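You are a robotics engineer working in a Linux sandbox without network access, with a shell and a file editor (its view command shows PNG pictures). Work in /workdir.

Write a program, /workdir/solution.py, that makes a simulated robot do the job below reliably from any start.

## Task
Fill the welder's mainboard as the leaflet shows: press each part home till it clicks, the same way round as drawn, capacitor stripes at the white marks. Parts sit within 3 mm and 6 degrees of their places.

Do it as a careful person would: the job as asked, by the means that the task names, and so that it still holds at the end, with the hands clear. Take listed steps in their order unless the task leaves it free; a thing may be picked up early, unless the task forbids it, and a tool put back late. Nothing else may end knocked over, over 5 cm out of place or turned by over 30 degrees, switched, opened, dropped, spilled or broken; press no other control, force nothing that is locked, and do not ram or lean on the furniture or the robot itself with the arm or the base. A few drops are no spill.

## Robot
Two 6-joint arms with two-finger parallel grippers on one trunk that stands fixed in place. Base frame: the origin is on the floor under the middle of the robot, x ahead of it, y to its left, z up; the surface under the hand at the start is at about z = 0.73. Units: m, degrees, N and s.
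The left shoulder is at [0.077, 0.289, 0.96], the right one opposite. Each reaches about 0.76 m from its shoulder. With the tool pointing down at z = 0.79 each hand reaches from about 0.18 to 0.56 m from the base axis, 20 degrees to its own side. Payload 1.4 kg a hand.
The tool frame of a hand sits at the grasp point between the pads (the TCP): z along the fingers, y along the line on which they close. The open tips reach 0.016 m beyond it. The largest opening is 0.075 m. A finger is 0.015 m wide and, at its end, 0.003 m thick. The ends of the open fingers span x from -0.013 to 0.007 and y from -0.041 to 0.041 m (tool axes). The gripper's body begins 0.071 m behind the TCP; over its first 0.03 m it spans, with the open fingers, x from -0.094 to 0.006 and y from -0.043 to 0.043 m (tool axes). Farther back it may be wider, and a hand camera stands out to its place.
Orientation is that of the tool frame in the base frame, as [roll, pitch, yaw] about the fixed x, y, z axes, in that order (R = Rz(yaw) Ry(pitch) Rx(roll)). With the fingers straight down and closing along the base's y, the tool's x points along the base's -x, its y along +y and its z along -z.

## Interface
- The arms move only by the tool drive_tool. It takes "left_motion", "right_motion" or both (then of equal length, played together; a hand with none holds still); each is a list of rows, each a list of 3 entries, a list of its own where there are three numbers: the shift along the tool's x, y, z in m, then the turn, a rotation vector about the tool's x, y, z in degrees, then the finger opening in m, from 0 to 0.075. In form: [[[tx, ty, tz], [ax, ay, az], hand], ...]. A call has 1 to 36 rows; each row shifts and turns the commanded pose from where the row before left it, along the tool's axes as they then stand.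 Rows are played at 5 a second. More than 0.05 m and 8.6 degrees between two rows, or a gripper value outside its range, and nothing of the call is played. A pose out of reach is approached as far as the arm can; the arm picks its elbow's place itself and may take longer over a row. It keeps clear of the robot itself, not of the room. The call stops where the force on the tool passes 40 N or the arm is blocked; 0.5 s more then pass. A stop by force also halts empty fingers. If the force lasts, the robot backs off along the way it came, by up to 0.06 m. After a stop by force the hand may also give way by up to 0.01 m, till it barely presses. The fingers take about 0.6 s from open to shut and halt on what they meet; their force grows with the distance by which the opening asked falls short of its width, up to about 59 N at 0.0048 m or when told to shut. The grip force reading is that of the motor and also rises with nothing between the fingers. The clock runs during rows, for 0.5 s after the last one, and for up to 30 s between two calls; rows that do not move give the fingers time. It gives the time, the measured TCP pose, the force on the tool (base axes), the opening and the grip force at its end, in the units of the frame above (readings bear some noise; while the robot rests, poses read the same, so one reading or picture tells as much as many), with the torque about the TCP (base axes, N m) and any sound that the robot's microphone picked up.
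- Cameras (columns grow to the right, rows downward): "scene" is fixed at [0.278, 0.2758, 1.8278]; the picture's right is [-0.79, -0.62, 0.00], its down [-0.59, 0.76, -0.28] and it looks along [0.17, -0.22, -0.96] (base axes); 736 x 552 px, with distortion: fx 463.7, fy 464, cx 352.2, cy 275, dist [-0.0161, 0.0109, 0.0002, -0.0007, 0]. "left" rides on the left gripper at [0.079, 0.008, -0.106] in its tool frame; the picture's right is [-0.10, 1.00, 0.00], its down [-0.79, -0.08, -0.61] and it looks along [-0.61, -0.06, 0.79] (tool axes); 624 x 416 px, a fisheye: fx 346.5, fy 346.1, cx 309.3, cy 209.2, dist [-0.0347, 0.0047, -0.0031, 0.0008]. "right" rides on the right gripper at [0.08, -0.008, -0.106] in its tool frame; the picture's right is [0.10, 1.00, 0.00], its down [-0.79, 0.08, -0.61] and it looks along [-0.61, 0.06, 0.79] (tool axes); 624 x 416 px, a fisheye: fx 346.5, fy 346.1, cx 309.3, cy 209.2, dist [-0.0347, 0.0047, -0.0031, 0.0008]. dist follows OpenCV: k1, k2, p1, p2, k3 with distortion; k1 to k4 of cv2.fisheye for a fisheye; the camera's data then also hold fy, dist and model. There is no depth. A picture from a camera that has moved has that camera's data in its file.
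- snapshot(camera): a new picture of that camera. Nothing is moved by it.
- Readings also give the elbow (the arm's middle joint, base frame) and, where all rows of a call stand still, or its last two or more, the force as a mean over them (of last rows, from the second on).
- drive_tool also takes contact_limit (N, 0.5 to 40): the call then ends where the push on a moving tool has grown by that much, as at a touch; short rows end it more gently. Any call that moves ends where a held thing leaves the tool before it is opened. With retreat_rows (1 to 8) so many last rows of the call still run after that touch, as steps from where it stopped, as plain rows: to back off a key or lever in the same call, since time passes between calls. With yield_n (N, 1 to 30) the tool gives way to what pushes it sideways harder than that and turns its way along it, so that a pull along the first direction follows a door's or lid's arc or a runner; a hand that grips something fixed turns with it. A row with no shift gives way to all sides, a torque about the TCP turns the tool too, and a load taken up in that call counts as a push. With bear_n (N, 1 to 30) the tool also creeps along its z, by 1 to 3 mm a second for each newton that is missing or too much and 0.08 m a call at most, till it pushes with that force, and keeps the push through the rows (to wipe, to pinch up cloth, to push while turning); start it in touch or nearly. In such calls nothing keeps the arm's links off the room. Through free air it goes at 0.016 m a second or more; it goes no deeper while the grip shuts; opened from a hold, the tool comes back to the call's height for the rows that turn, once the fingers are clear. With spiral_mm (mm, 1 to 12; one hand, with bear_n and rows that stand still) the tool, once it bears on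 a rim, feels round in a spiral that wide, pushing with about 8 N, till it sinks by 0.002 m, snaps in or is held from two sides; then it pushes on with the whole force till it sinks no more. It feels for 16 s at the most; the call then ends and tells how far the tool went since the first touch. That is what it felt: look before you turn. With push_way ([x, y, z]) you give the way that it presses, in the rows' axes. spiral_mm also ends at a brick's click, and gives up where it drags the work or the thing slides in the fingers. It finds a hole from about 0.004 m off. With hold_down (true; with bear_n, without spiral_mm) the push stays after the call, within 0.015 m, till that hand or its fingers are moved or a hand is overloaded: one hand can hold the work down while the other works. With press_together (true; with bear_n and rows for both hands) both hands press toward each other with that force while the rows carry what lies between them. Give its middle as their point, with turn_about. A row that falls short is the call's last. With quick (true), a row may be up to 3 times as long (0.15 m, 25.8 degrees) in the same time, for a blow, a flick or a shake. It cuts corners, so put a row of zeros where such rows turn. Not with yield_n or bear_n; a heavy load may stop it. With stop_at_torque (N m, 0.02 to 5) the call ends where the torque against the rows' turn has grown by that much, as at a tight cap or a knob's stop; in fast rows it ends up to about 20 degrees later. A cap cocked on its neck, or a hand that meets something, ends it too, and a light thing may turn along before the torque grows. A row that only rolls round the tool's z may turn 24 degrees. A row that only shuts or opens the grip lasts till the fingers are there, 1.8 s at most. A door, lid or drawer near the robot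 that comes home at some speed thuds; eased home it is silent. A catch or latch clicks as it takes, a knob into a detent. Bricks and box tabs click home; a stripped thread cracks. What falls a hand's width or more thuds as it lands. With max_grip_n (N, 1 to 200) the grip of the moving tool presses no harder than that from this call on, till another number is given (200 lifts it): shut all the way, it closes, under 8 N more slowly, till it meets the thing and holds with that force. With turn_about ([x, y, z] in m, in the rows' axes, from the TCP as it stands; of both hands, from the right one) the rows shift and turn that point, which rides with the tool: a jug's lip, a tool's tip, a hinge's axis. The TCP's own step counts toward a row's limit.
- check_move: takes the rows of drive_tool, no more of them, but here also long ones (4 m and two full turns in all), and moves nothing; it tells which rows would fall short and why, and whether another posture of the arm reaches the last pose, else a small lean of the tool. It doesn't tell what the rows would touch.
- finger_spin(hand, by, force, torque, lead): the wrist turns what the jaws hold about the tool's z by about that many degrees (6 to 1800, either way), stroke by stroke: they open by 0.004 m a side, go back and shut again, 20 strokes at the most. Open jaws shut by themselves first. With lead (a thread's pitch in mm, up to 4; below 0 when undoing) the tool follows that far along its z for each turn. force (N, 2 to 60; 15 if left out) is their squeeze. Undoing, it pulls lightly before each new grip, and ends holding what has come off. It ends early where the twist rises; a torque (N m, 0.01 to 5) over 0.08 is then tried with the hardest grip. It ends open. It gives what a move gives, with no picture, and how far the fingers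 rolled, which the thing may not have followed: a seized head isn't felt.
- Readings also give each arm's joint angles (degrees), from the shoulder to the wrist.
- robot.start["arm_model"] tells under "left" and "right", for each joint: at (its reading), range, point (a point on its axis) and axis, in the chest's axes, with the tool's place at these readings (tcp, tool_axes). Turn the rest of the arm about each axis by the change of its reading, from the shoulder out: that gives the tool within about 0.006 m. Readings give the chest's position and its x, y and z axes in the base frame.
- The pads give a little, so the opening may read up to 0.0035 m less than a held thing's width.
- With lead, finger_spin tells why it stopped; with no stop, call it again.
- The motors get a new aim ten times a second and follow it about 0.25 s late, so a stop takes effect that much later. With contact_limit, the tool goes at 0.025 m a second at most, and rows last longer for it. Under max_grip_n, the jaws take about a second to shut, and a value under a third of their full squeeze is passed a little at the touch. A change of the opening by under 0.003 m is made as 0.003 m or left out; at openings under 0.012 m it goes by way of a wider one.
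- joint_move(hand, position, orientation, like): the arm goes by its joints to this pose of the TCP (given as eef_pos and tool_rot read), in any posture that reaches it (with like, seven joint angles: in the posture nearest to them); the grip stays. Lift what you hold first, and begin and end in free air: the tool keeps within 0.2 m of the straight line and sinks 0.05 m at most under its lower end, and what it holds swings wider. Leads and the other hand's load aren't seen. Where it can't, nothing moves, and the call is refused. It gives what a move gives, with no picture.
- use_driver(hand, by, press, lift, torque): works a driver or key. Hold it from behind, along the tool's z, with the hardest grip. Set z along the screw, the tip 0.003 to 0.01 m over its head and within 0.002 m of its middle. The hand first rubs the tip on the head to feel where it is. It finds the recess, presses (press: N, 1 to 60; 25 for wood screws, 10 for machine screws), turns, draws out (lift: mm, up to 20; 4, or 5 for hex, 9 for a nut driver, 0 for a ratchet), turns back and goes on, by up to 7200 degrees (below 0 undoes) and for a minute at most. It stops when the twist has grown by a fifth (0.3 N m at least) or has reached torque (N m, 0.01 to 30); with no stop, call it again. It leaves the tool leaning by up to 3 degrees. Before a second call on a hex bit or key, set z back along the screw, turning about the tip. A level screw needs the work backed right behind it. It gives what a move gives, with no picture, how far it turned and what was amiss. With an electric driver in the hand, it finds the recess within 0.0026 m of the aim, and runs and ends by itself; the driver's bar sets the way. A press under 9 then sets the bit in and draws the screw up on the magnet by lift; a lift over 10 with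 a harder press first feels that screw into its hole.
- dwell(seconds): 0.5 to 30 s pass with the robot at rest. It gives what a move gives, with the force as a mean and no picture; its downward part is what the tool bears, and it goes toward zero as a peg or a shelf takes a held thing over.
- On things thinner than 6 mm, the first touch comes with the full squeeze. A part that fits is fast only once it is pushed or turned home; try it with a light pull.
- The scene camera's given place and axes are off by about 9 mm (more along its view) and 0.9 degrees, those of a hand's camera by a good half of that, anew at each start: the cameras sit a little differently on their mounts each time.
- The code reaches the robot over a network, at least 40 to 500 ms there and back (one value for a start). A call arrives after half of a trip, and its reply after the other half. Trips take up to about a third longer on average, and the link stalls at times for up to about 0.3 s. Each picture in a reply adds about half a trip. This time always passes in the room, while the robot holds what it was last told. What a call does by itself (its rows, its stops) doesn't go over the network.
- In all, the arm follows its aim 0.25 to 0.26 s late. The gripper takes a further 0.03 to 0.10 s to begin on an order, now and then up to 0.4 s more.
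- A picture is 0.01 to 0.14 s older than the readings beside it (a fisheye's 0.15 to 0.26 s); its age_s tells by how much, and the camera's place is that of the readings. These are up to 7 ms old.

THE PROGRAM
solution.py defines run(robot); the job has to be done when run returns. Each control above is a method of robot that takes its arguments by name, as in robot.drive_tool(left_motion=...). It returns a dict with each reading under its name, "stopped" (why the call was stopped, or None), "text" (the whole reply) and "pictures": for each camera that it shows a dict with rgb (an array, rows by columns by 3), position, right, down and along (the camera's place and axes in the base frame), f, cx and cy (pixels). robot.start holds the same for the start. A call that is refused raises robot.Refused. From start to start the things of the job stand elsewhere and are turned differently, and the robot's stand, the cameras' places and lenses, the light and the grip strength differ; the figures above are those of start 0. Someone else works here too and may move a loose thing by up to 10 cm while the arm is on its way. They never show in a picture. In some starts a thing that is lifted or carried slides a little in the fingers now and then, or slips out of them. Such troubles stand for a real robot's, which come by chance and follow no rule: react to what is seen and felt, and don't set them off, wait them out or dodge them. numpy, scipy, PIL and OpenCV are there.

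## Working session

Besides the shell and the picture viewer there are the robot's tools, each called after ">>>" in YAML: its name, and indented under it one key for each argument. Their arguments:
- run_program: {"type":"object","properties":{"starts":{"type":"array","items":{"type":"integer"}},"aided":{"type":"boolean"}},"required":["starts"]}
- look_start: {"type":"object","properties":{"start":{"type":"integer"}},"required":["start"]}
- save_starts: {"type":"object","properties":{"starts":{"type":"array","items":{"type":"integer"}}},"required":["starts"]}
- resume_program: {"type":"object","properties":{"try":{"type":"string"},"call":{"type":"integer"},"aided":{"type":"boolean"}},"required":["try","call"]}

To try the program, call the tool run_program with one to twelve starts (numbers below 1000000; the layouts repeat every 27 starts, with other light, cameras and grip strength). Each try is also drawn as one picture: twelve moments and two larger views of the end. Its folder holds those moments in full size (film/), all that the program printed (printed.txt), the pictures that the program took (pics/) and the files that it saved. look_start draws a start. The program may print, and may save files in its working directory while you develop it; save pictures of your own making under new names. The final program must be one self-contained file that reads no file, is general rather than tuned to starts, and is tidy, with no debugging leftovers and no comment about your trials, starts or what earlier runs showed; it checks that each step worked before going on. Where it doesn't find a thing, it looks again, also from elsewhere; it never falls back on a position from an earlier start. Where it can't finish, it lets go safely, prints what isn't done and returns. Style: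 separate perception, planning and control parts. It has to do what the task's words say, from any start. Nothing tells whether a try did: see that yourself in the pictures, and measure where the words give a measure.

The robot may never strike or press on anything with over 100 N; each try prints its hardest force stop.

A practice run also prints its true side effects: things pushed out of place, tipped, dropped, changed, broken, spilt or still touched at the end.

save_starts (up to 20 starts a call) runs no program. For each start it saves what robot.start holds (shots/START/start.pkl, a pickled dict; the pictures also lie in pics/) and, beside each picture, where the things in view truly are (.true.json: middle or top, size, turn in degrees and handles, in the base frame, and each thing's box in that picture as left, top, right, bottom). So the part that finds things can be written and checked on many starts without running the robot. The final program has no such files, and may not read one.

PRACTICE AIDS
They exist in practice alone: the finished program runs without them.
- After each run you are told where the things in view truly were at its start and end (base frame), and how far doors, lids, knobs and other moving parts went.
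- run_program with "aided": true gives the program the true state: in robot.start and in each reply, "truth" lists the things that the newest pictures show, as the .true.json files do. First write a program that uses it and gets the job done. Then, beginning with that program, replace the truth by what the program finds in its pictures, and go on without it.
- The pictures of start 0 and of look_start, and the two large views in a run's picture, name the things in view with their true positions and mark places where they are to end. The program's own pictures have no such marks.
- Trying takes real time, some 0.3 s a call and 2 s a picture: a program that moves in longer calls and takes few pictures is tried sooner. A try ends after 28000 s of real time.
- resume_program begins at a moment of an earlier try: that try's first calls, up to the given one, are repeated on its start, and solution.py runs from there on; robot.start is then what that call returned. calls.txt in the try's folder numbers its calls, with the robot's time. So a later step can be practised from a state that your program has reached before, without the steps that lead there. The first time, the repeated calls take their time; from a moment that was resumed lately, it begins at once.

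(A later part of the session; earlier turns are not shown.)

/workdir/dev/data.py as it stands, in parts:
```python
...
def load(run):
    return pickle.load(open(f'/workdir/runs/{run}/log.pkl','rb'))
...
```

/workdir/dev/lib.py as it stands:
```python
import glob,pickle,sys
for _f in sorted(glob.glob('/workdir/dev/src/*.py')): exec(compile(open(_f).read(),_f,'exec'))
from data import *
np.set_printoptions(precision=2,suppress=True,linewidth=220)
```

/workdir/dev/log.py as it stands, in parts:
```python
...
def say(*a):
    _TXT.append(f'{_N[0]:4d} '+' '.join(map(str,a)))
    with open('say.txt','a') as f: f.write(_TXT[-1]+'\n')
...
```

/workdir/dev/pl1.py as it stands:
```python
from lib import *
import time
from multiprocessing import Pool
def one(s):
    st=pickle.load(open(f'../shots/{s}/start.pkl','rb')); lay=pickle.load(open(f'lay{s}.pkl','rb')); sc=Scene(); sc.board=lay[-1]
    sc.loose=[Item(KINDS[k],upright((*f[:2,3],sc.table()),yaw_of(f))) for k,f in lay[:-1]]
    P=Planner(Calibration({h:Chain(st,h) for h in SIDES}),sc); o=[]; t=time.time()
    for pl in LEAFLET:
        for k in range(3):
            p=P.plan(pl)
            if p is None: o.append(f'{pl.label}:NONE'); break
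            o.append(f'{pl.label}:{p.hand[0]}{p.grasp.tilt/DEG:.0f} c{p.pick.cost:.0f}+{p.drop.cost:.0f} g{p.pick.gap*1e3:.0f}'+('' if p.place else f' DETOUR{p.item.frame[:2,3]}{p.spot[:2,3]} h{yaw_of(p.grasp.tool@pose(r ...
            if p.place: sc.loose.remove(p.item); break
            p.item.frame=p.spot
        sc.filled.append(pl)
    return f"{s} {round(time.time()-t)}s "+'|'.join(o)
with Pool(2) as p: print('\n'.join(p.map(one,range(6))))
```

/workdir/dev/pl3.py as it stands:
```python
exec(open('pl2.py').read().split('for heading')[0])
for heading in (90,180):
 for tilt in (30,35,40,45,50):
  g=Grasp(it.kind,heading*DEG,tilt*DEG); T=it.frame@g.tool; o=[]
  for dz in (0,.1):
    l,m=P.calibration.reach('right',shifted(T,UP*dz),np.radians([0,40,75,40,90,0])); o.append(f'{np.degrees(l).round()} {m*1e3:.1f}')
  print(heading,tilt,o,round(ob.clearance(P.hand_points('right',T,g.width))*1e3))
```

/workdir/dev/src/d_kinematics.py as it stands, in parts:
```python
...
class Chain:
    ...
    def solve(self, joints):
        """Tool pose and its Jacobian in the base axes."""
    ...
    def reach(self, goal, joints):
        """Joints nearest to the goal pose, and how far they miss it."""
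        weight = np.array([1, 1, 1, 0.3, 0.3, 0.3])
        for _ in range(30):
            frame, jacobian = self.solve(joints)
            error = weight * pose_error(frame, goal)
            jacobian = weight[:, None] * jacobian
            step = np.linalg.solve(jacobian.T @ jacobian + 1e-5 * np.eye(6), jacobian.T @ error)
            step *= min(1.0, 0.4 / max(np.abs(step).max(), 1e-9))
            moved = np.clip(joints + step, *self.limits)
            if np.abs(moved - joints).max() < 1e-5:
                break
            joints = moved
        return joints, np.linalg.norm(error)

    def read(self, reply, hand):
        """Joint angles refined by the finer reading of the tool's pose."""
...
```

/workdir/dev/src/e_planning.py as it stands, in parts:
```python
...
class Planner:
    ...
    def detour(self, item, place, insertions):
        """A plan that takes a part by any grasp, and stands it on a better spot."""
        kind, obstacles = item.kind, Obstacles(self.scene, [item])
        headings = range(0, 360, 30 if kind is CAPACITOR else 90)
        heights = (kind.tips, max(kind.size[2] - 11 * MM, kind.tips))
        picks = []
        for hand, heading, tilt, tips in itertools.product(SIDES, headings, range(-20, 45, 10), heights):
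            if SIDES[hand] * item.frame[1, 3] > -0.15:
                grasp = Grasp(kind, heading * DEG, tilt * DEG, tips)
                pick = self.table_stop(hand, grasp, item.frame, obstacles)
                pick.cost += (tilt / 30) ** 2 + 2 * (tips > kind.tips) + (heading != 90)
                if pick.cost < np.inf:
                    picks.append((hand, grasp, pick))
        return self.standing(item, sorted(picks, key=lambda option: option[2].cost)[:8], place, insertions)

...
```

```bash
cd /workdir/dev; python3 - <<'E'
s=open('src/d_kinematics.py').read()
old=s[s.index("            jacobian = weight[:, None] * jacobian\n"):s.index("            step *= min(1.0, 0.4")]
new='''            free = np.ones(6, bool)
            for _ in range(2):
                usable = weight[:, None] * jacobian * free
                step = np.linalg.solve(usable.T @ usable + 1e-5 * np.eye(6), usable.T @ error)
                free &= np.where(step > 0, joints < self.limits[1], joints > self.limits[0])
                if free.all():
                    break
'''
s=s.replace(old,new)
open('src/d_kinematics.py','w').write(s)
s=open('src/e_planning.py').read()
s=s.replace("range(-20, 45, 10), heights","(-20, -10, 0, 10, 20, 30, 40, 45, 50), heights")
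open('src/e_planning.py','w').write(s)
E
export OMP_NUM_THREADS=1; python3 pl3.py | sed -n '3,4p;8,10p'; python3 pl1.py | grep -o -E "^[0-9] [0-9]+s|[^|]*(DETOUR|NONE)[^|]*"
cat > mk.sh <<'E'
#!/bin/bash
# usage: mk.sh [extra files]  -> dev build of solution.py
cd /workdir/dev; cat src/*.py "$@" log.py > ../solution.py; python3 -m py_compile ../solution.py
E
cat > final.sh <<'E'
#!/bin/bash
cd /workdir/dev; cat src/*.py | grep -v '#dev$' > ../solution.py; python3 -m py_compile ../solution.py
E
chmod +x final.sh; ./mk.sh; rm -f /tmp/say.txt; timeout 200 python3 fake.py 0 2>&1 | tail -8; grep -E "RESULT|PLAN|!!" /tmp/say.txt | tail -30
```

```text
90 30 ['[ 10.  81.  25.  51. 111.  41.] 7.8', '[ 10.  70.  25.  61. 111.  41.] 20.2'] 8
90 35 ['[ 11.  77.  33.  44. 115.  41.] 0.0', '[ 11.  70.  25.  58. 115.  41.] 8.1'] 2
180 30 ['[  3.  81.  25.  53.  67. -46.] 12.0', '[  3.  70.  25.  62.  67. -46.] 24.3'] 22
180 35 ['[  2.  81.  25.  50.  63. -46.] 1.6', '[  2.  70.  25.  60.  63. -46.] 13.3'] 28
180 40 ['[  1.  75.  40.  39.  59. -46.] 0.0', '[  1.  71.  25.  57.  59. -46.] 2.5'] 34
0 12s
F2:l0 c1+0 g9 DETOUR[0.44 0.25][0.44 0.28] h180
1 13s
C6:r0 c0+0 g9 DETOUR[ 0.31 -0.2 ][ 0.36 -0.04] h90
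Q2:r10 c2+0 g8 DETOUR[ 0.53 -0.2 ][ 0.36 -0.08] h90
2 14s
K1:l50 c7+0 g4 DETOUR[0.39 0.16][0.44 0.28] h90
T1:r40 c4+0 g5 DETOUR[ 0.6  -0.19][ 0.56 -0.24] h90
3 11s
D1:l0 c0+0 g9 DETOUR[0.31 0.39][0.36 0.16] h90
4 12s
5 12s
T1:r45 c3+0 g9 DETOUR[ 0.66 -0.23][ 0.56 -0.24] h180
  29 PLAN F1 left tilt 10 cost 0.0 [0.464 0.322 0.728] 
  56 RESULT F1 0
  58 PLAN F2 left tilt 0 cost 1.0 [0.439 0.246 0.729] DETOUR
  74 PLAN F2 left tilt 15 cost 0.2 [0.44  0.281 0.731] 
 117 RESULT F2 1
 119 PLAN F1 F2 left tilt 20 cost 0.0 [0.416 0.469 0.729] 
 218 RESULT F1 F2 put back
 225 PLAN F1 F2 left tilt 20 cost 0.0 [0.359 0.4   0.731] 
 325 RESULT F1 F2 put back
 332 PLAN F1 F2 left tilt 20 cost 0.0 [0.359 0.4   0.731] 
 430 RESULT F1 F2 put back
 437 PLAN F1 F2 left tilt 20 cost 0.0 [0.36  0.4   0.731] 
 536 RESULT F1 F2 put back
 543 PLAN F1 F2 left tilt 20 cost 0.0 [0.359 0.4   0.731] 
 641 RESULT F1 F2 put back
 648 PLAN F1 F2 left tilt 20 cost 0.0 [0.36  0.4   0.731] 
 747 RESULT F1 F2 put back
 754 PLAN F1 F2 left tilt 20 cost 0.0 [0.359 0.4   0.731] 
```

```bash
cd /workdir/dev; printf '\n\nROUNDS = 4\n' > dv.py; ./mk.sh dv.py
```

```text
(no output)
```

>>> run_program:
  starts: [0,1,2,3]
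  aided: true

```text
start 0: the program ran to its end; ended at 2202 s after 1378 calls; force stops 7, the hardest at 67 N; side effects: none; picture: runs/013_start0/film.png
truly, at the start (base frame, m): bus capacitor middle [0.546, 0.264, 0.755], turned -77.0 degrees; bus capacitor middle [0.67, 0.212, 0.755], turned -53.0 degrees; bus capacitor middle [0.564, 0.36, 0.755], turned -100.0 degrees; bus capacitor middle [0.558, 0.471, 0.755], turned -115.0 degrees; auxiliary transformer middle [0.532, -0.234, 0.751], turned -78.0 degrees; mains choke middle [0.661, -0.194, 0.753], turned -91.0 degrees; plug-in relay middle [0.398, 0.205, 0.747], turned -120.0 degrees; plug-in relay middle [0.368, 0.284, 0.747], turned -96.0 degrees; diode bridge middle [0.462, 0.386, 0.739], turned -110.0 degrees; clip-on heat sink middle [0.402, -0.161, 0.748], turned -86.0 degrees; clip-on heat sink middle [0.418, -0.315, 0.748], turned -100.0 degrees; gate driver card middle [0.368, -0.359, 0.752], turned -54.0 degrees; gate driver card middle [0.579, -0.382, 0.752], turned -83.0 degrees; board fuse middle [0.465, 0.319, 0.735], turned -112.0 degrees; board fuse middle [0.44, 0.242, 0.735], turned -84.0 degrees; fuse cover middle [0.422, 0.464, 0.742], turned -81.0 degrees
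truly, at the end (base frame, m): bus capacitor middle [0.594, 0.002, 0.785], turned -91.0 degrees; bus capacitor middle [0.594, 0.158, 0.785], turned -90.0 degrees; bus capacitor middle [0.593, 0.054, 0.785], turned -90.0 degrees; bus capacitor middle [0.594, 0.106, 0.785], turned -90.0 degrees; auxiliary transformer middle [0.594, -0.058, 0.783], turned -91.0 degrees; mains choke middle [0.594, -0.118, 0.784], turned -91.0 degrees; plug-in relay middle [0.532, 0.16, 0.778], turned -90.0 degrees; plug-in relay middle [0.532, 0.112, 0.778], turned -90.0 degrees; diode bridge middle [0.532, 0.06, 0.771], turned -90.0 degrees; clip-on heat sink middle [0.532, -0.04, 0.778], turned -90.0 degrees; clip-on heat sink middle [0.532, 0.008, 0.778], turned -90.0 degrees; gate driver card middle [0.445, -0.244, 0.752], turned -91.0 degrees; gate driver card middle [0.504, -0.106, 0.783], turned -91.0 degrees; board fuse middle [0.482, 0.15, 0.771], turned -90.0 degrees; board fuse middle [0.44, 0.242, 0.735], turned -84.0 degrees; fuse cover middle [0.468, 0.15, 0.772], turned -90.0 degrees
Not seated: F2, G1
cpu 321 D1:put:back C5:put:back G1:put:back G1:put:back G1:put:back L1:put:back

start 1: the program ran to its end; ended at 2973 s after 1610 calls; force stops 8, the hardest at 50 N; side effects: none; picture: runs/013_start1/film.png
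truly, at the start (base frame, m): bus capacitor middle [0.567, 0.251, 0.755], turned -78.0 degrees; bus capacitor middle [0.592, 0.368, 0.755], turned -116.0 degrees; bus capacitor middle [0.591, 0.429, 0.755], turned -94.0 degrees; bus capacitor middle [0.6, 0.511, 0.755], turned -74.0 degrees; auxiliary transformer middle [0.613, -0.206, 0.751], turned -70.0 degrees; mains choke middle [0.566, -0.284, 0.753], turned -61.0 degrees; plug-in relay middle [0.395, 0.207, 0.747], turned -82.0 degrees; plug-in relay middle [0.505, 0.258, 0.747], turned -73.0 degrees; diode bridge middle [0.33, 0.337, 0.739], turned -120.0 degrees; clip-on heat sink middle [0.4, -0.131, 0.748], turned -97.0 degrees; clip-on heat sink middle [0.533, -0.189, 0.748], turned -105.0 degrees; gate driver card middle [0.489, -0.276, 0.752], turned -78.0 degrees; gate driver card middle [0.563, -0.395, 0.752], turned -124.0 degrees; board fuse middle [0.504, 0.323, 0.735], turned -85.0 degrees; board fuse middle [0.472, 0.381, 0.735], turned -108.0 degrees; fuse cover middle [0.482, 0.506, 0.742], turned -77.0 degrees
truly, at the end (base frame, m): bus capacitor middle [0.594, 0.158, 0.785], turned -89.0 degrees; bus capacitor middle [0.594, 0.054, 0.785], turned -91.0 degrees; bus capacitor middle [0.595, 0.106, 0.785], turned -89.0 degrees; bus capacitor middle [0.594, 0.002, 0.785], turned -91.0 degrees; auxiliary transformer middle [0.594, -0.058, 0.783], turned -91.0 degrees; mains choke middle [0.541, -0.275, 0.739], turned -85.0 degrees; plug-in relay middle [0.532, 0.16, 0.778], turned -90.0 degrees; plug-in relay middle [0.532, 0.112, 0.778], turned -89.0 degrees; diode bridge middle [0.37, 0.171, 0.744], turned -29.0 degrees; clip-on heat sink middle [0.532, 0.008, 0.778], turned -89.0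 degrees; clip-on heat sink middle [0.312, -0.109, 0.74], turned 177.0 degrees; gate driver card middle [0.578, -0.116, 0.769], turned -97.0 degrees; gate driver card middle [0.534, -0.097, 0.77], turned -90.0 degrees; board fuse middle [0.455, 0.15, 0.771], turned -90.0 degrees; board fuse middle [0.482, 0.15, 0.772], turned -90.0 degrees; fuse cover middle [0.468, 0.15, 0.772], turned -90.0 degrees
Not seated: Q2, L1
cpu 574 X1:2 C5:put:back Q1:put:back Q2:put:back Q2:no:plan G1:put:back L1:put:back L1:no:plan T1:3 C4:put:back C4:put:back

start 2: the program ran to its end; ended at 2885 s after 1739 calls; force stops 17, the hardest at 46 N; side effects: none; picture: runs/013_start2/film.png
truly, at the start (base frame, m): bus capacitor middle [0.629, 0.289, 0.755], turned -72.0 degrees; bus capacitor middle [0.541, 0.323, 0.755], turned -106.0 degrees; bus capacitor middle [0.604, 0.411, 0.755], turned -69.0 degrees; bus capacitor middle [0.484, 0.394, 0.755], turned -74.0 degrees; mains choke middle [0.634, -0.33, 0.753], turned -116.0 degrees; plug-in relay middle [0.408, 0.16, 0.747], turned -83.0 degrees; plug-in relay middle [0.601, 0.229, 0.747], turned -82.0 degrees; diode bridge middle [0.331, 0.31, 0.739], turned -56.0 degrees; clip-on heat sink middle [0.393, -0.128, 0.748], turned -97.0 degrees; clip-on heat sink middle [0.485, -0.218, 0.748], turned -94.0 degrees; gate driver card middle [0.489, -0.326, 0.752], turned -72.0 degrees; gate driver card middle [0.482, -0.412, 0.752], turned -124.0 degrees; board fuse middle [0.297, 0.155, 0.735], turned -65.0 degrees; board fuse middle [0.339, 0.24, 0.735], turned -128.0 degrees; fuse cover middle [0.375, 0.489, 0.742], turned -104.0 degrees; snubber capacitor middle [0.558, -0.214, 0.747], turned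 -63.0 degrees
truly, at the end (base frame, m): bus capacitor middle [0.629, 0.289, 0.755], turned -72.0 degrees; bus capacitor middle [0.541, 0.323, 0.755], turned -106.0 degrees; bus capacitor middle [0.604, 0.411, 0.755], turned -69.0 degrees; bus capacitor middle [0.495, 0.074, 0.796], turned -92.0 degrees; auxiliary transformer middle [0.594, -0.058, 0.783], turned -91.0 degrees; mains choke middle [0.528, -0.285, 0.753], turned -91.0 degrees; plug-in relay middle [0.408, 0.16, 0.747], turned -83.0 degrees; plug-in relay middle [0.532, 0.112, 0.778], turned -91.0 degrees; diode bridge middle [0.532, 0.06, 0.771], turned -91.0 degrees; clip-on heat sink middle [0.532, -0.04, 0.778], turned -91.0 degrees; clip-on heat sink middle [0.593, -0.244, 0.748], turned -90.0 degrees; gate driver card middle [0.516, -0.214, 0.736], turned 31.0 degrees; gate driver card middle [0.464, -0.122, 0.767], turned 172.0 degrees; board fuse middle [0.297, 0.155, 0.735], turned -65.0 degrees; board fuse middle [0.482, 0.15, 0.772], turned -90.0 degrees; fuse cover middle [0.468, 0.15, 0.772], turned -90.0 degrees
Not seated: F2, K1, Q1, L1, C4, C3, C2, C1
cpu 581 F1:F2:1 K2:3 K1:no:plan Q1:put:back Q1:put:back Q1:put:back G1:put:back L1:put:back L1:put:back L1:put:back L1:put:back T1:put:back T1:put:back C4:put:back

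start 3: the program ran to its end; ended at 3504 s after 1822 calls; force stops 2, the hardest at 57 N; side effects: none; picture: runs/013_start3/film.png
truly, at the start (base frame, m): bus capacitor middle [0.602, 0.265, 0.755], turned -125.0 degrees; bus capacitor middle [0.618, 0.353, 0.755], turned -55.0 degrees; bus capacitor middle [0.52, 0.38, 0.755], turned -73.0 degrees; bus capacitor middle [0.624, 0.474, 0.755], turned -106.0 degrees; auxiliary transformer middle [0.591, -0.248, 0.751], turned -112.0 degrees; mains choke middle [0.659, -0.327, 0.753], turned -88.0 degrees; plug-in relay middle [0.474, 0.259, 0.747], turned -62.0 degrees; plug-in relay middle [0.477, 0.323, 0.747], turned -83.0 degrees; diode bridge middle [0.31, 0.384, 0.739], turned -112.0 degrees; clip-on heat sink middle [0.381, -0.224, 0.748], turned -64.0 degrees; clip-on heat sink middle [0.433, -0.271, 0.748], turned -68.0 degrees; gate driver card middle [0.528, -0.266, 0.752], turned -111.0 degrees; gate driver card middle [0.571, -0.369, 0.752], turned -89.0 degrees; board fuse middle [0.52, 0.279, 0.735], turned -67.0 degrees; board fuse middle [0.402, 0.356, 0.735], turned -67.0 degrees; fuse cover middle [0.519, 0.449, 0.742], turned -87.0 degrees
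truly, at the end (base frame, m): bus capacitor middle [0.594, 0.054, 0.785], turned -90.0 degrees; bus capacitor middle [0.594, 0.106, 0.785], turned -90.0 degrees; bus capacitor middle [0.594, 0.002, 0.785], turned -91.0 degrees; bus capacitor middle [0.594, 0.158, 0.785], turned -88.0 degrees; auxiliary transformer middle [0.552, -0.249, 0.748], turned -91.0 degrees; mains choke middle [0.514, -0.326, 0.739], turned -100.0 degrees; plug-in relay middle [0.532, 0.112, 0.778], turned -90.0 degrees; plug-in relay middle [0.532, 0.16, 0.778], turned -91.0 degrees; diode bridge middle [0.361, 0.214, 0.739], turned 32.0 degrees; clip-on heat sink middle [0.532, 0.008, 0.778], turned -91.0 degrees; clip-on heat sink middle [0.532, -0.04, 0.778], turned -90.0 degrees; gate driver card middle [0.475, -0.246, 0.752], turned -89.0 degrees; gate driver card middle [0.48, -0.107, 0.77], turned -158.0 degrees; board fuse middle [0.52, 0.279, 0.735], turned -67.0 degrees; board fuse middle [0.402, 0.356, 0.735], turned -67.0 degrees; fuse cover middle [0.468, 0.15, 0.772], turned -90.0 degrees
Not seated: F1, F2, C6, G1, L1, T1
cpu 700 K2:put:back C5:put:back C6:put:back Q1:put:back Q1:1 G1:put:back G1:put:back L1:put:back L1:put:back L1:no:plan T1:put:back T1:no:plan C4:put:back
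```

```bash
cd /workdir/runs; ls 013_start0; cut -c1-130 013_start0/say.txt | head -150
```

```text
calls.txt
film
film.png
log.pkl
pics
printed.txt
say.txt
solution.py
  29 missing {}
  29 PLAN F1 left tilt 10 cost 0.0 [0.456 0.321 0.725] 
  31 look True [] [ 2.7  1.4 -1.6 -0.1 -0.4 -1.4] 0.78
  33 down [-0.2  1.3 -1.5  0.1  0.4  0.1] [-1.6  0.1  0.7 -0.1 -0.6 -2.2] 0.74
  36 down [-1.8 -0.1 -0.6 -0.1  0.  -0.1] [ 1.9 -0.8 -2.1 -0.1 -0.5  0.5] 0.69
  41 shut 36.8 [ 0.3 -0.8 -4.5  0.   0.2 -0. ]
  47 hover  [ 2.   4.8 15.5] [ 0.  -0.9  1.4] b0.83 p0.61/0.66 -19.9 
  49 hover  [-0.5  4.7  5.4] [ 0.8  0.2 -0.4] b0.81 p0.58/0.55 -6.9 
  53 aim    [0.5 0.9 7.5] [ 0.  -0.1 -0. ]  
  56 touch  [0.1 0.8 3.4] [-0.   0.3 -0. ] b0.81 p0.58/0.55 5.0 
  57 F7     [0.4 0.5 0.9] [-0.   0.2 -0. ]  
  58 F13    [ 0.2  0.  -3. ] [-0.1  0.2 -0.1]  SNAP
  60 end    [ 0.3  0.5 -0.9] [ 0.1  0.3 -0.4] b0.80 p0.63/0.61 0.7 SNAP
  60 RESULT F1 0
  62 PLAN F2 left tilt 0 cost 1.0 [0.435 0.244 0.725] DETOUR
  64 look True [] [ 0.2  0.5 -2.   0.3 -0.1  1.9] 0.64
  66 down [ 0.4 -1.4  2.3  0.1 -0.1  0.2] [-1.4  1.7 -0.9 -0.1 -0.5  0.8] 0.51
  68 down [ 1.3 -0.2 -3.1 -0.  -0.4  0.2] [-0.1  0.5 -1.7  0.   0.1  0.1] 0.44
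  72 PLAN F2 left tilt 0 cost 1.0 [0.433 0.247 0.72 ] DETOUR
  75 look True [] [ 1.  -1.  -0.2  0.3 -0.5 -0.5] 0.59
  77 down [-1.  -1.   6.1  0.1 -0.  -0.1] [-1.1  0.5  1.4  0.  -0.3  0.4] 0.47
  80 down [ 1.4  0.4 -3.6  0.1 -0.7  0. ] [-0.3 -0.3 -1.2  0.1 -0.   1.1] 0.45
  84 PLAN F2 left tilt 0 cost 1.0 [0.433 0.246 0.72 ] DETOUR
  87 look True [] [ 1.5  0.4 -0.   0.7 -0.1 -2.2] 0.59
  89 down [ 0.9 -0.5  6.2 -0.1 -0.3 -0.2] [-1.4 -0.2  0.1  0.4 -0.1  1.5] 0.43
  91 down [ 0.2 -0.7 -4.6  0.5 -0.6  0.2] [ 0.  -0.1 -0.3  0.2 -0.2 -0.1] 0.41
  95 PLAN F2 left tilt 0 cost 1.0 [0.433 0.246 0.72 ] DETOUR
  98 look True [] [ 1.3 -0.3  1.1  0.6 -0.3 -3. ] 0.6
 100 down [ 3.7 -0.2  7.6  0.2 -0.6  0.1] [-1.4  1.5 -1.6  0.  -0.1  4.5] 0.4
 103 down [ 0.7 -0.9 -5.4  0.9 -0.8 -0.3] [-0.1 -1.  -1.1 -0.2 -0.3 -0.5] 0.43
 107 PLAN F1 F2 left tilt 20 cost 0.0 [0.413 0.471 0.726] 
 110 look True [] [-0.2 -3.5  0.1 -0.8 -1.  -0.2] 0.92
 112 down [ 2.1  1.7  7.5  0.4 -0.7 -0.1] [-0.7 -1.5  0.3 -0.1 -1.4 -0.3] 0.7
 112 PLAN F1 F2 left tilt 20 cost 0.0 [0.412 0.466 0.726] 
 115 look True [] [ 0.8  2.  -0.2  0.1 -0.3  0.3] 0.81
 117 down [ 0.8  1.2  4.7  0.1 -0.5 -0.1] [-0.7 -0.4  0.5  0.2 -1.2 -0.2] 0.68
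 119 down [ 0.6  0.5  2.6  0.  -0.1  0.1] [-0.2 -0.1  0.4  0.3 -1.8  0. ] 0.81
 120 shut 55.2 [ 0.1  0.7  0.3 -0.   0.   0.2]
 126 hover  [ 2.6 -0.6 19.7] [3.5 3.9 0.3] b0.82 p0.88/0.88 2.1 
 128 hover  [4.1 2.  7.2] [ 3.8  3.4 -0.3] b0.82 p0.86/0.86 2.0 
 129 aim    [4.  0.8 7. ] [3.5 3.4 0.1]  
 132 touch  [ 3.2 -1.1  2.8] [2.8 3.3 0.1] b0.81 p0.81/0.81 1.8 
 134 sweep  [ 2.4 -0.9  2.8] [ 2.8  3.5 -0.7] b0.81 p0.84/0.84 1.8 
 136 sweep  [-0.7  0.3  0. ] [ 2.7  3.7 -0.5] b0.81 p0.82/0.82 1.9 
 137 F7     [-0.1 -0.8  1.2] [-0.4 -0.3 -0.1]  
 138 F13    [ 0.4 -1.8 -0.4] [-0.4 -0.1 -0.1]  
 139 F19    [ 0.1 -4.8 -2.5] [-0.8 -0.1 -0.2]  
 140 F25    [ 0.5 -6.3 -4.7] [-0.2 -0.3 -0.1]  SNAP
 142 end    [ 0.2 -0.2 -0.2] [ 1.5 -0.4  0.2] b0.82 p0.85/0.85 2.5 SNAP
 142 RESULT F1 F2 0
 144 PLAN D1 left tilt 20 cost 0.0 [0.455 0.389 0.724] 
 146 look True [] [-0.6 -0.4  0.5  0.   0.5  0.3] 0.92
 148 down [-0.2  0.3 -0.9 -0.3 -0.1 -0.1] [-1.   0.7 -0.2 -0.1  0.4  0.2] 0.92
 150 down [ 0.1  1.  -0.5 -0.  -0.2  0.1] [ 0.8 -0.6  0.6 -0.4  0.1 -0.3] 0.91
 152 shut 32.9 [ 0.1 -1.5  1.  -0.1  0.1 -0.1]
 158 hover  [ 2.2 -3.4 22. ] [-7.1 -3.9  0.5] b0.84 p0.85/0.85 -0.6 
 160 hover  [ 4.3 -3.4 10.2] [-7.4 -4.8 -0. ] b0.84 p0.87/0.87 -0.9 
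 163 aim    [ 2.7 -2.6  7.1] [-7.4 -4.5  0.1]  
 166 touch  [ 2.9 -4.2  2.3] [-7.6 -4.3  0.2] b0.81 p0.86/0.86 -0.8 
 168 sweep  [ 0.4  0.9 -0.3] [-8.  -4.5  0.1] b0.81 p0.84/0.83 -1.4 
 170 sweep  [ 0.3  1.  -0.3] [-8.2 -4.5 -0.3] b0.82 p0.83/0.83 -1.4 
 171 F7     [0.6 1.  1.4] [ 2.1 -0.6  0.2]  
 172 F13    [ 1.  -0.6 -1.9] [-0.2  0.3  0.1]  
 173 F19    [ 1.  -3.3 -5.7] [-0.8 -0.4 -0. ]  
 174 F25    [ 0.2 -4.8 -6.6] [-0.1 -0.1 -0. ]  
 175 !! stopped in row 3 (left hand): the arm was blocked (hand on something outside); the commanded pose is now the measured one 
 177 end    [-0.   1.1  0.5] [ 0.7 -0.2  0.4] b0.81 p0.85/0.86 -2.1 
 185 hover  [ 4.4 -3.9 19.4] [-8.3 -5.8 -0.1] b0.83 p0.86/0.86 -1.3 
 187 hover  [ 5.4 -4.5 10.3] [-9.2 -5.6  0.2] b0.84 p0.86/0.85 -1.5 
 187 aim    [ 5.4 -4.5 10.3] [-9.2 -5.6  0.2]  
 190 touch  [ 5.4 -4.4  1.8] [-9.5 -5.9 -0.2] b0.82 p0.86/0.86 -1.5 
 192 sweep  [2.8 1.5 1.4] [-9.7 -6.2 -0.3] b0.83 p0.85/0.85 -1.8 
 194 sweep  [ 0.5  1.2 -0.6] [-10.3  -6.2  -0.6] b0.81 p0.84/0.84 -2.0 
 195 F7     [0.5 0.8 2.3] [ 3.2 -1.3  0.4]  
 196 F13    [ 0.9 -1.4 -1.3] [-0.1  0.2 -0.1]  
 197 F19    [ 1.  -3.5 -5.7] [-0.7 -0.4 -0.3]  
 198 F25    [ 0.8 -4.9 -6.6] [-0.7 -0.3 -0.3]  SNAP
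 200 end    [0.2 1.3 0.1] [ 0.  -0.3 -0. ] b0.81 p0.84/0.85 -2.7 
 205 hover  [ 0.6  1.9 13.9] [-12.4  -6.2   0. ] b0.82 p0.86/0.85 -4.2 
 207 hover  [ 3.1 -1.1  5.7] [-10.1  -5.6  -0.2] b0.83 p0.86/0.85 -0.8 
 212 aim    [ 1.8  0.5 10.2] [-9.3 -5.1  0.1]  
 215 touch  [ 0.2 -1.6  0.7] [-9.9 -4.7  0.1] b0.82 p0.84/0.84 -0.5 
 217 sweep  [ 0.2 -1.5  0.7] [-10.1  -5.   -0.1] b0.83 p0.83/0.83 -0.5 
 219 sweep  [ 0.2  1.1 -0.2] [-10.1  -5.1  -0.2] b0.83 p0.82/0.82 -1.2 
 220 F7     [0.4 0.6 2. ] [ 3.1 -1.5  0.6]  
 221 F13    [ 0.8 -2.3 -1.8] [-0.3  0.1  0. ]  
 222 F19    [ 1.  -3.8 -5.5] [-0.4 -0.1 -0.1]  
 223 F25    [ 0.  -5.4 -7.8] [-0.3  0.1 -0. ]  
 224 !! stopped in row 3 (left hand): the arm was blocked (hand on something outside); the commanded pose is now the measured one 
 226 end    [0.1 1.1 0.6] [ 1.  -0.2 -0. ] b0.80 p0.86/0.86 -1.4 
 234 hover  [ 3.2 -1.9 23.5] [-9.7 -6.5  0. ] b0.84 p0.83/0.83 -0.7 
 236 hover  [ 4.9 -2.8 10. ] [-10.6  -6.8  -0.1] b0.84 p0.87/0.87 -0.9 
 236 aim    [ 4.9 -2.8 10. ] [-10.6  -6.8  -0.1]  
 239 touch  [ 3.4 -5.8  1.4] [-11.3  -6.6  -0.1] b0.82 p0.87/0.87 -1.1 
 241 sweep  [ 0.6  0.3 -0.6] [-11.1  -7.2  -0.4] b0.82 p0.83/0.84 -1.4 
 243 sweep  [ 0.6  1.  -0.7] [-11.2  -7.2  -0.4] b0.82 p0.83/0.83 -1.3 
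 244 F7     [0.6 0.7 2.3] [ 3.1 -1.7  0.6]  
 245 F13    [ 1.1 -1.9 -1.7] [-0.3 -0.   0. ]  
 246 F19    [ 0.4 -3.1 -5.8] [-0.5 -0.2  0. ]  
 247 F25    [ 0.2 -4.7 -7.1] [-0.6 -0.2 -0.1]  SNAP
 249 end    [0.1 1.2 0.3] [ 0.1  0.1 -0. ] b0.81 p0.85/0.85 -2.2 
 252 RESULT D1 put back
 259 PLAN D1 left tilt 20 cost 0.0 [0.479 0.319 0.724] 
 261 look True [] [-0.4  0.4 -0.3  0.2  0.3  0.5] 0.94
 263 down [-0.7  0.1 -0.6 -0.1  0.3 -0.1] [-0.4 -0.4 -0.1  0.4  0.5 -0. ] 0.93
 265 down [-0.7  0.1 -1.3  0.   0.3 -0.1] [ 0.3 -0.4 -0.1  0.4  0.  -0.1] 0.93
 268 shut 32.9 [-1.2  1.2  0.4  0.1  0.4  0.2]
 274 hover  [ 4.2 -4.  21.5] [-6.7 -3.6  0.5] b0.84 p0.83/0.83 -0.5 
 276 hover  [ 3.9 -2.6 12.1] [-7.4 -4.9 -0.3] b0.83 p0.88/0.88 -0.7 
 278 aim    [ 4.1 -2.5  9.4] [-7.1 -4.6 -0.2]  
 281 touch  [ 1.1 -6.5  2.4] [-8.1 -4.3  0. ] b0.80 p0.86/0.86 -1.0 
 283 sweep  [ 0.  -5.   2.2] [-8.2 -4.5 -0.2] b0.82 p0.87/0.87 -0.8 
 285 sweep  [ 0.2  0.8 -0.2] [-7.8 -4.9 -0.4] b0.81 p0.82/0.83 -1.4 
 286 F7     [0.1 1.  1.7] [ 1.8 -0.6  0.1]  
 287 F13    [ 0.8 -1.1 -1.7] [-0.2  0.2 -0.1]  
 288 F19    [ 0.5 -3.3 -5.2] [-0.6  0.1 -0.1]  SNAP
 290 end    [0.  1.  0.3] [-0.1  0.3  0.2] b0.81 p0.85/0.85 -1.8 SNAP
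 290 RESULT D1 0
 292 PLAN K2 left tilt 20 cost 0.0 [0.361 0.285 0.724] 
 294 look True [] [-1.   1.3  0.7 -0.3  0.6  1. ] 0.88
 296 down [-0.2  0.3  0.7 -0.  -0.3  0. ] [-0.3  0.1  0.7 -0.2  0.6 -0.2] 0.81
 298 down [ 1.9  0.5  0.5  0.   0.  -0.1] [-0.6 -0.1  0.5  0.3  0.3  0.9] 0.78
 300 shut 29.0 [-0.1 -0.2  0.6 -0.2  0.3 -0.1]
 306 hover  [ 1.3 -3.4 22.9] [-8.2 -4.6  0.3] b0.81 p0.90/0.93 -4.9 
 308 hover  [ 3.3 -1.1  9.1] [-9.4 -5.3  0.1] b0.78 p0.93/0.93 -1.6 
 312 aim    [ 3.  -3.   6.5] [-8.1 -5.1  0.1]  
 315 touch  [ 4.3 -3.   5. ] [-8.1 -4.9  0.3] b0.77 p0.88/0.88 -2.0 
 317 sweep  [ 2.3 -1.9  4.8] [-8.5 -5.   0.7] b0.77 p0.89/0.89 -1.8 
 319 sweep  [-0.2 -2.2  2.6] [-8.8 -4.7  0.2] b0.77 p0.90/0.89 -1.8 
 320 F7     [ 0.3 -2.6  4.7] [ 1.  -0.3  0.3]  
 321 F13    [ 1.1 -5.   0.9] [-0.3  0.1 -0.2]  
 322 F19    [ 0.2 -8.3 -3.3] [-0.8  0.2 -0.3]  SNAP
 324 end    [-0.3 -2.3  2.5] [ 0.4 -0.1  0.4] b0.81 p0.87/0.88 -2.1 SNAP
 324 RESULT K2 0
 326 PLAN K1 left tilt 35 cost 1.7 [0.392 0.207 0.725] 
 328 look True [] [ 0.9  0.2  0.8 -2.1 -0.  -2.1] 0.91
 330 down [-0.6 -0.6 -0.3  0.  -0.1 -0.2] [-0.8  0.   1.1 -0.4  0.3 -0. ] 0.88
 332 down [ 0.5  0.5 -0.1  0.1 -0.3  0. ] [-1.2  0.   0.2 -0.6  1.4 -1.9] 0.82
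 334 shut 29.0 [-0.4  0.6  0.3 -0.5 -0.1 -0.5]
 340 hover  [ 1.4 -3.7 21.4] [-9.9 -4.4  0.7] b0.76 p0.89/0.89 -1.7 
 342 hover  [ 2.8 -3.8  6.5] [-8.1 -5.  -0. ] b0.77 p0.85/0.85 -1.3 
 342 aim    [ 2.8 -3.8  6.5] [-8.1 -5.  -0. ]  
 345 touch  [ 2.7 -5.3  2.3] [-8.8 -5.5  0.1] b0.75 p0.73/0.67 -1.6 
 347 sweep  [ 0.4  1.1 -0.3] [-8.2 -5.2  0.2] b0.73 p0.79/0.81 -0.8 
 349 sweep  [ 0.6  1.8 -0.4] [-8.2 -5.1 -0.2] b0.74 p0.79/0.80 -0.6 
 350 F7     [0.6 1.5 0.9] [0.2 0.2 0.2]  
 351 F13    [ 1.5 -0.6 -2.1] [-0.1  0.  -0. ]  
 352 F19    [ 2.1 -5.8 -6.3] [-1.   0.2 -0.3]  
 353 !! stopped in row 3 (left hand): the arm was blocked; the commanded pose is now the measured one []
 355 end    [ 1.7 -1.5 -0.3] [ 2.6  0.1 -0.5] b0.69 p0.54/0.33 -7.4 SNAP
```

```bash
cd /workdir/dev
python3 - <<'E'
from lib import *
import re
for s in range(4):
    st,L=load(f'013_start{s}'); o=[]
    for t,n,k in L:
        if t=='call':
            m=re.findall('heard: (.*)',k['reply']['text']); sp=k['reply']['stopped']
            if m or sp: o.append(f"{n}:{','.join(m)}"+('' if not sp else '['+re.sub(r'.*hand\): ','',sp)[:42].replace('the force on the tool passed its limit at','F').replace('the arm was blocked','B').split(';')[0].replace(' (hand on something outs','h')+']'))
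    print(s,' '.join(o)[:2500])
E
grep -E "RESULT" ../runs/013_start0/say.txt | tr '\n' ' ' | sed 's/RESULT//g; s/  */ /g'; ls -la --time-style=full-iso ../runs/013_start0/pics | sed -n '4p;100p;300p;600p'; head -3 ../runs/013_start0/calls.txt | cut -c1-200
```

```text
0 58:snap 140:snap 175:[B (hand on something out] 198:snap 199:pop 224:[B (hand on something out] 247:snap 248:pop 288:snap 322:snap 353:snap[B] 393:snap 431:snap 466:[B] 491:[B] 515:[B] 538:[B] 588:snap 621:snap 654:snap 685:snap 768:[F ] 832:[F ] 844:[B] 845:[B] 846:[B] 847:[B] 864:[B] 865:[F ] 866:[B] 867:[B] 868:[B] 936:[F ] 949:[B] 951:[B] 952:[B] 967:[B] 968:[B] 969:[B] 970:[B] 971:[B] 1019:snap 1075:[B] 1107:[B] 1108:[B] 1109:[B] 1110:[B] 1111:[B] 1127:[B] 1131:[F ] 1132:[F ] 1133:[B (hand on something out] 1147:[B] 1148:[F ] 1188:snap[B] 1225:snap 1264:snap[B] 1299:snap 1335:snap 1370:snap
1 58:snap[B] 89:snap 120:snap 150:snap 185:snap 217:snap 288:snap 322:snap 359:[B] 383:[B] 475:snap 524:snap 639:snap 724:[F ] 726:[F ] 727:[F ] 728:[F ] 729:[F ] 730:[F ] 924:snap 957:snap 996:[B] 1009:[B] 1010:[B] 1012:[B] 1013:[B] 1032:[F ] 1033:pop, pop 1034:[B (hand on something out] 1035:[B (hand on something out] 1051:[B (hand on something out] 1052:[B (hand on something out] 1053:[B (hand on something out] 1054:[B (hand on something out] 1055:[B (hand on something out] 1069:[B (hand on something out] 1070:[B (hand on something out] 1149:[B] 1172:[B] 1200:[B] 1223:snap 1262:pop 1280:[B] 1281:[B] 1282:[B] 1283:[B] 1290:[B] 1294:[B] 1309:[B] 1310:[F ] 1311:[B] 1312:[B] 1321:pop 1334:[B] 1336:[B] 1337:[B] 1341:[B] 1396:[B] 1397:[B] 1398:[B] 1399:[B (hand on something out] 1406:[B] 1410:[B] 1422:[B] 1423:[B] 1424:[B] 1425:[B] 1426:[B] 1446:[B] 1447:[B] 1448:[B] 1449:[B] 1450:[B] 1504:snap[B] 1541:snap[B] 1575:snap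 1605:snap
2 68:snap 168:snap 202:snap 301:snap 350:snap 381:snap 413:snap 445:snap 761:snap 807:pop 828:[F ] 852:[B] 891:snap 921:snap 979:[B] 980:[B] 981:[B] 982:[B] 1080:pop 1091:[B] 1093:[B] 1094:[B] 1098:[B] 1178:[B] 1179:[B] 1183:[B] 1390:[B] 1399:pop 1476:[B] 1477:[B] 1479:[B] 1480:[B] 1495:[B] 1496:[B] 1497:[B] 1498:[B] 1499:[B] 1549:snap[B] 1578:[F ] 1584:[F ] 1608:[F ] 1619:[F ] 1621:[F ] 1622:[F ] 1623:[F ] 1624:[F ] 1625:[F ] 1629:[F ] 1633:[F ] 1645:[B] 1646:[F ] 1647:[F ] 1648:[F ] 1649:[F ] 1651:[B] 1668:[B] 1669:pop[F ] 1671:snap 1673:[B (hand on something out] 1739:[B]
3 149:snap 194:snap 331:snap 363:snap 396:snap 427:snap 463:[B] 486:[B] 510:[B] 536:[B] 586:snap 620:[B] 858:snap[B] 903:snap 974:[B] 975:[B] 976:[B] 983:[B] 1034:[B] 1035:[F ] 1053:[B] 1054:[B] 1055:[B] 1056:[B] 1057:[B] 1072:[B] 1073:[B] 1074:[B] 1075:[B] 1086:pop[F ] 1142:snap 1179:[B] 1210:[B] 1211:[B] 1212:[B] 1214:[B] 1229:[B] 1230:[B] 1231:[B] 1232:[B] 1245:[B] 1286:[B] 1308:pop 1318:[B] 1319:[B] 1320:[B] 1321:[B] 1322:[B] 1337:[B (hand on something out] 1338:[B] 1339:[B] 1340:[B] 1341:[B] 1354:[B] 1355:[B] 1476:[B] 1478:[B] 1495:[B (hand on something out] 1499:[B (hand on something out] 1500:[B (hand on something out] 1501:[B (hand on something out] 1579:pop 1593:[B] 1616:pop 1628:[B] 1629:[B] 1630:[B (hand on something out] 1631:[B (hand on something out] 1632:[B (hand on something out] 1662:[B (hand on something out] 1710:snap[B] 1747:snap 1779:snap 1816:snap
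 60 F1 0 142 F1 F2 0 252 D1 put back 290 D1 0 324 K2 0 355 K1 0 395 X1 0 433 X2 0 545 C5 put back 590 C5 0 623 C6 0 656 Q1 0 687 Q2 0 775 G1 put back 878 G1 put back 981 G1 put back 1021 G2 0 1144 L1 put back 1190 L1 0 1227 T1 0 1266 C4 0 1301 C3 0 1337 C2 0 1372 C1 0 -rw-r--r-- 1 agent agent    276 1970-01-01 00:00:00.000000000 +0000 000_left.json
-rw-r--r-- 1 agent agent    275 1970-01-01 00:00:00.000000000 +0000 1074_right.json
-rw-r--r-- 1 agent agent    274 1970-01-01 00:00:00.000000000 +0000 1414_left.json
-rw-r--r-- 1 agent agent    277 1970-01-01 00:00:00.000000000 +0000 634_left.json
1 5.7 s joint_move
2 6.9 s dwell
3 7.8 s joint_move
```

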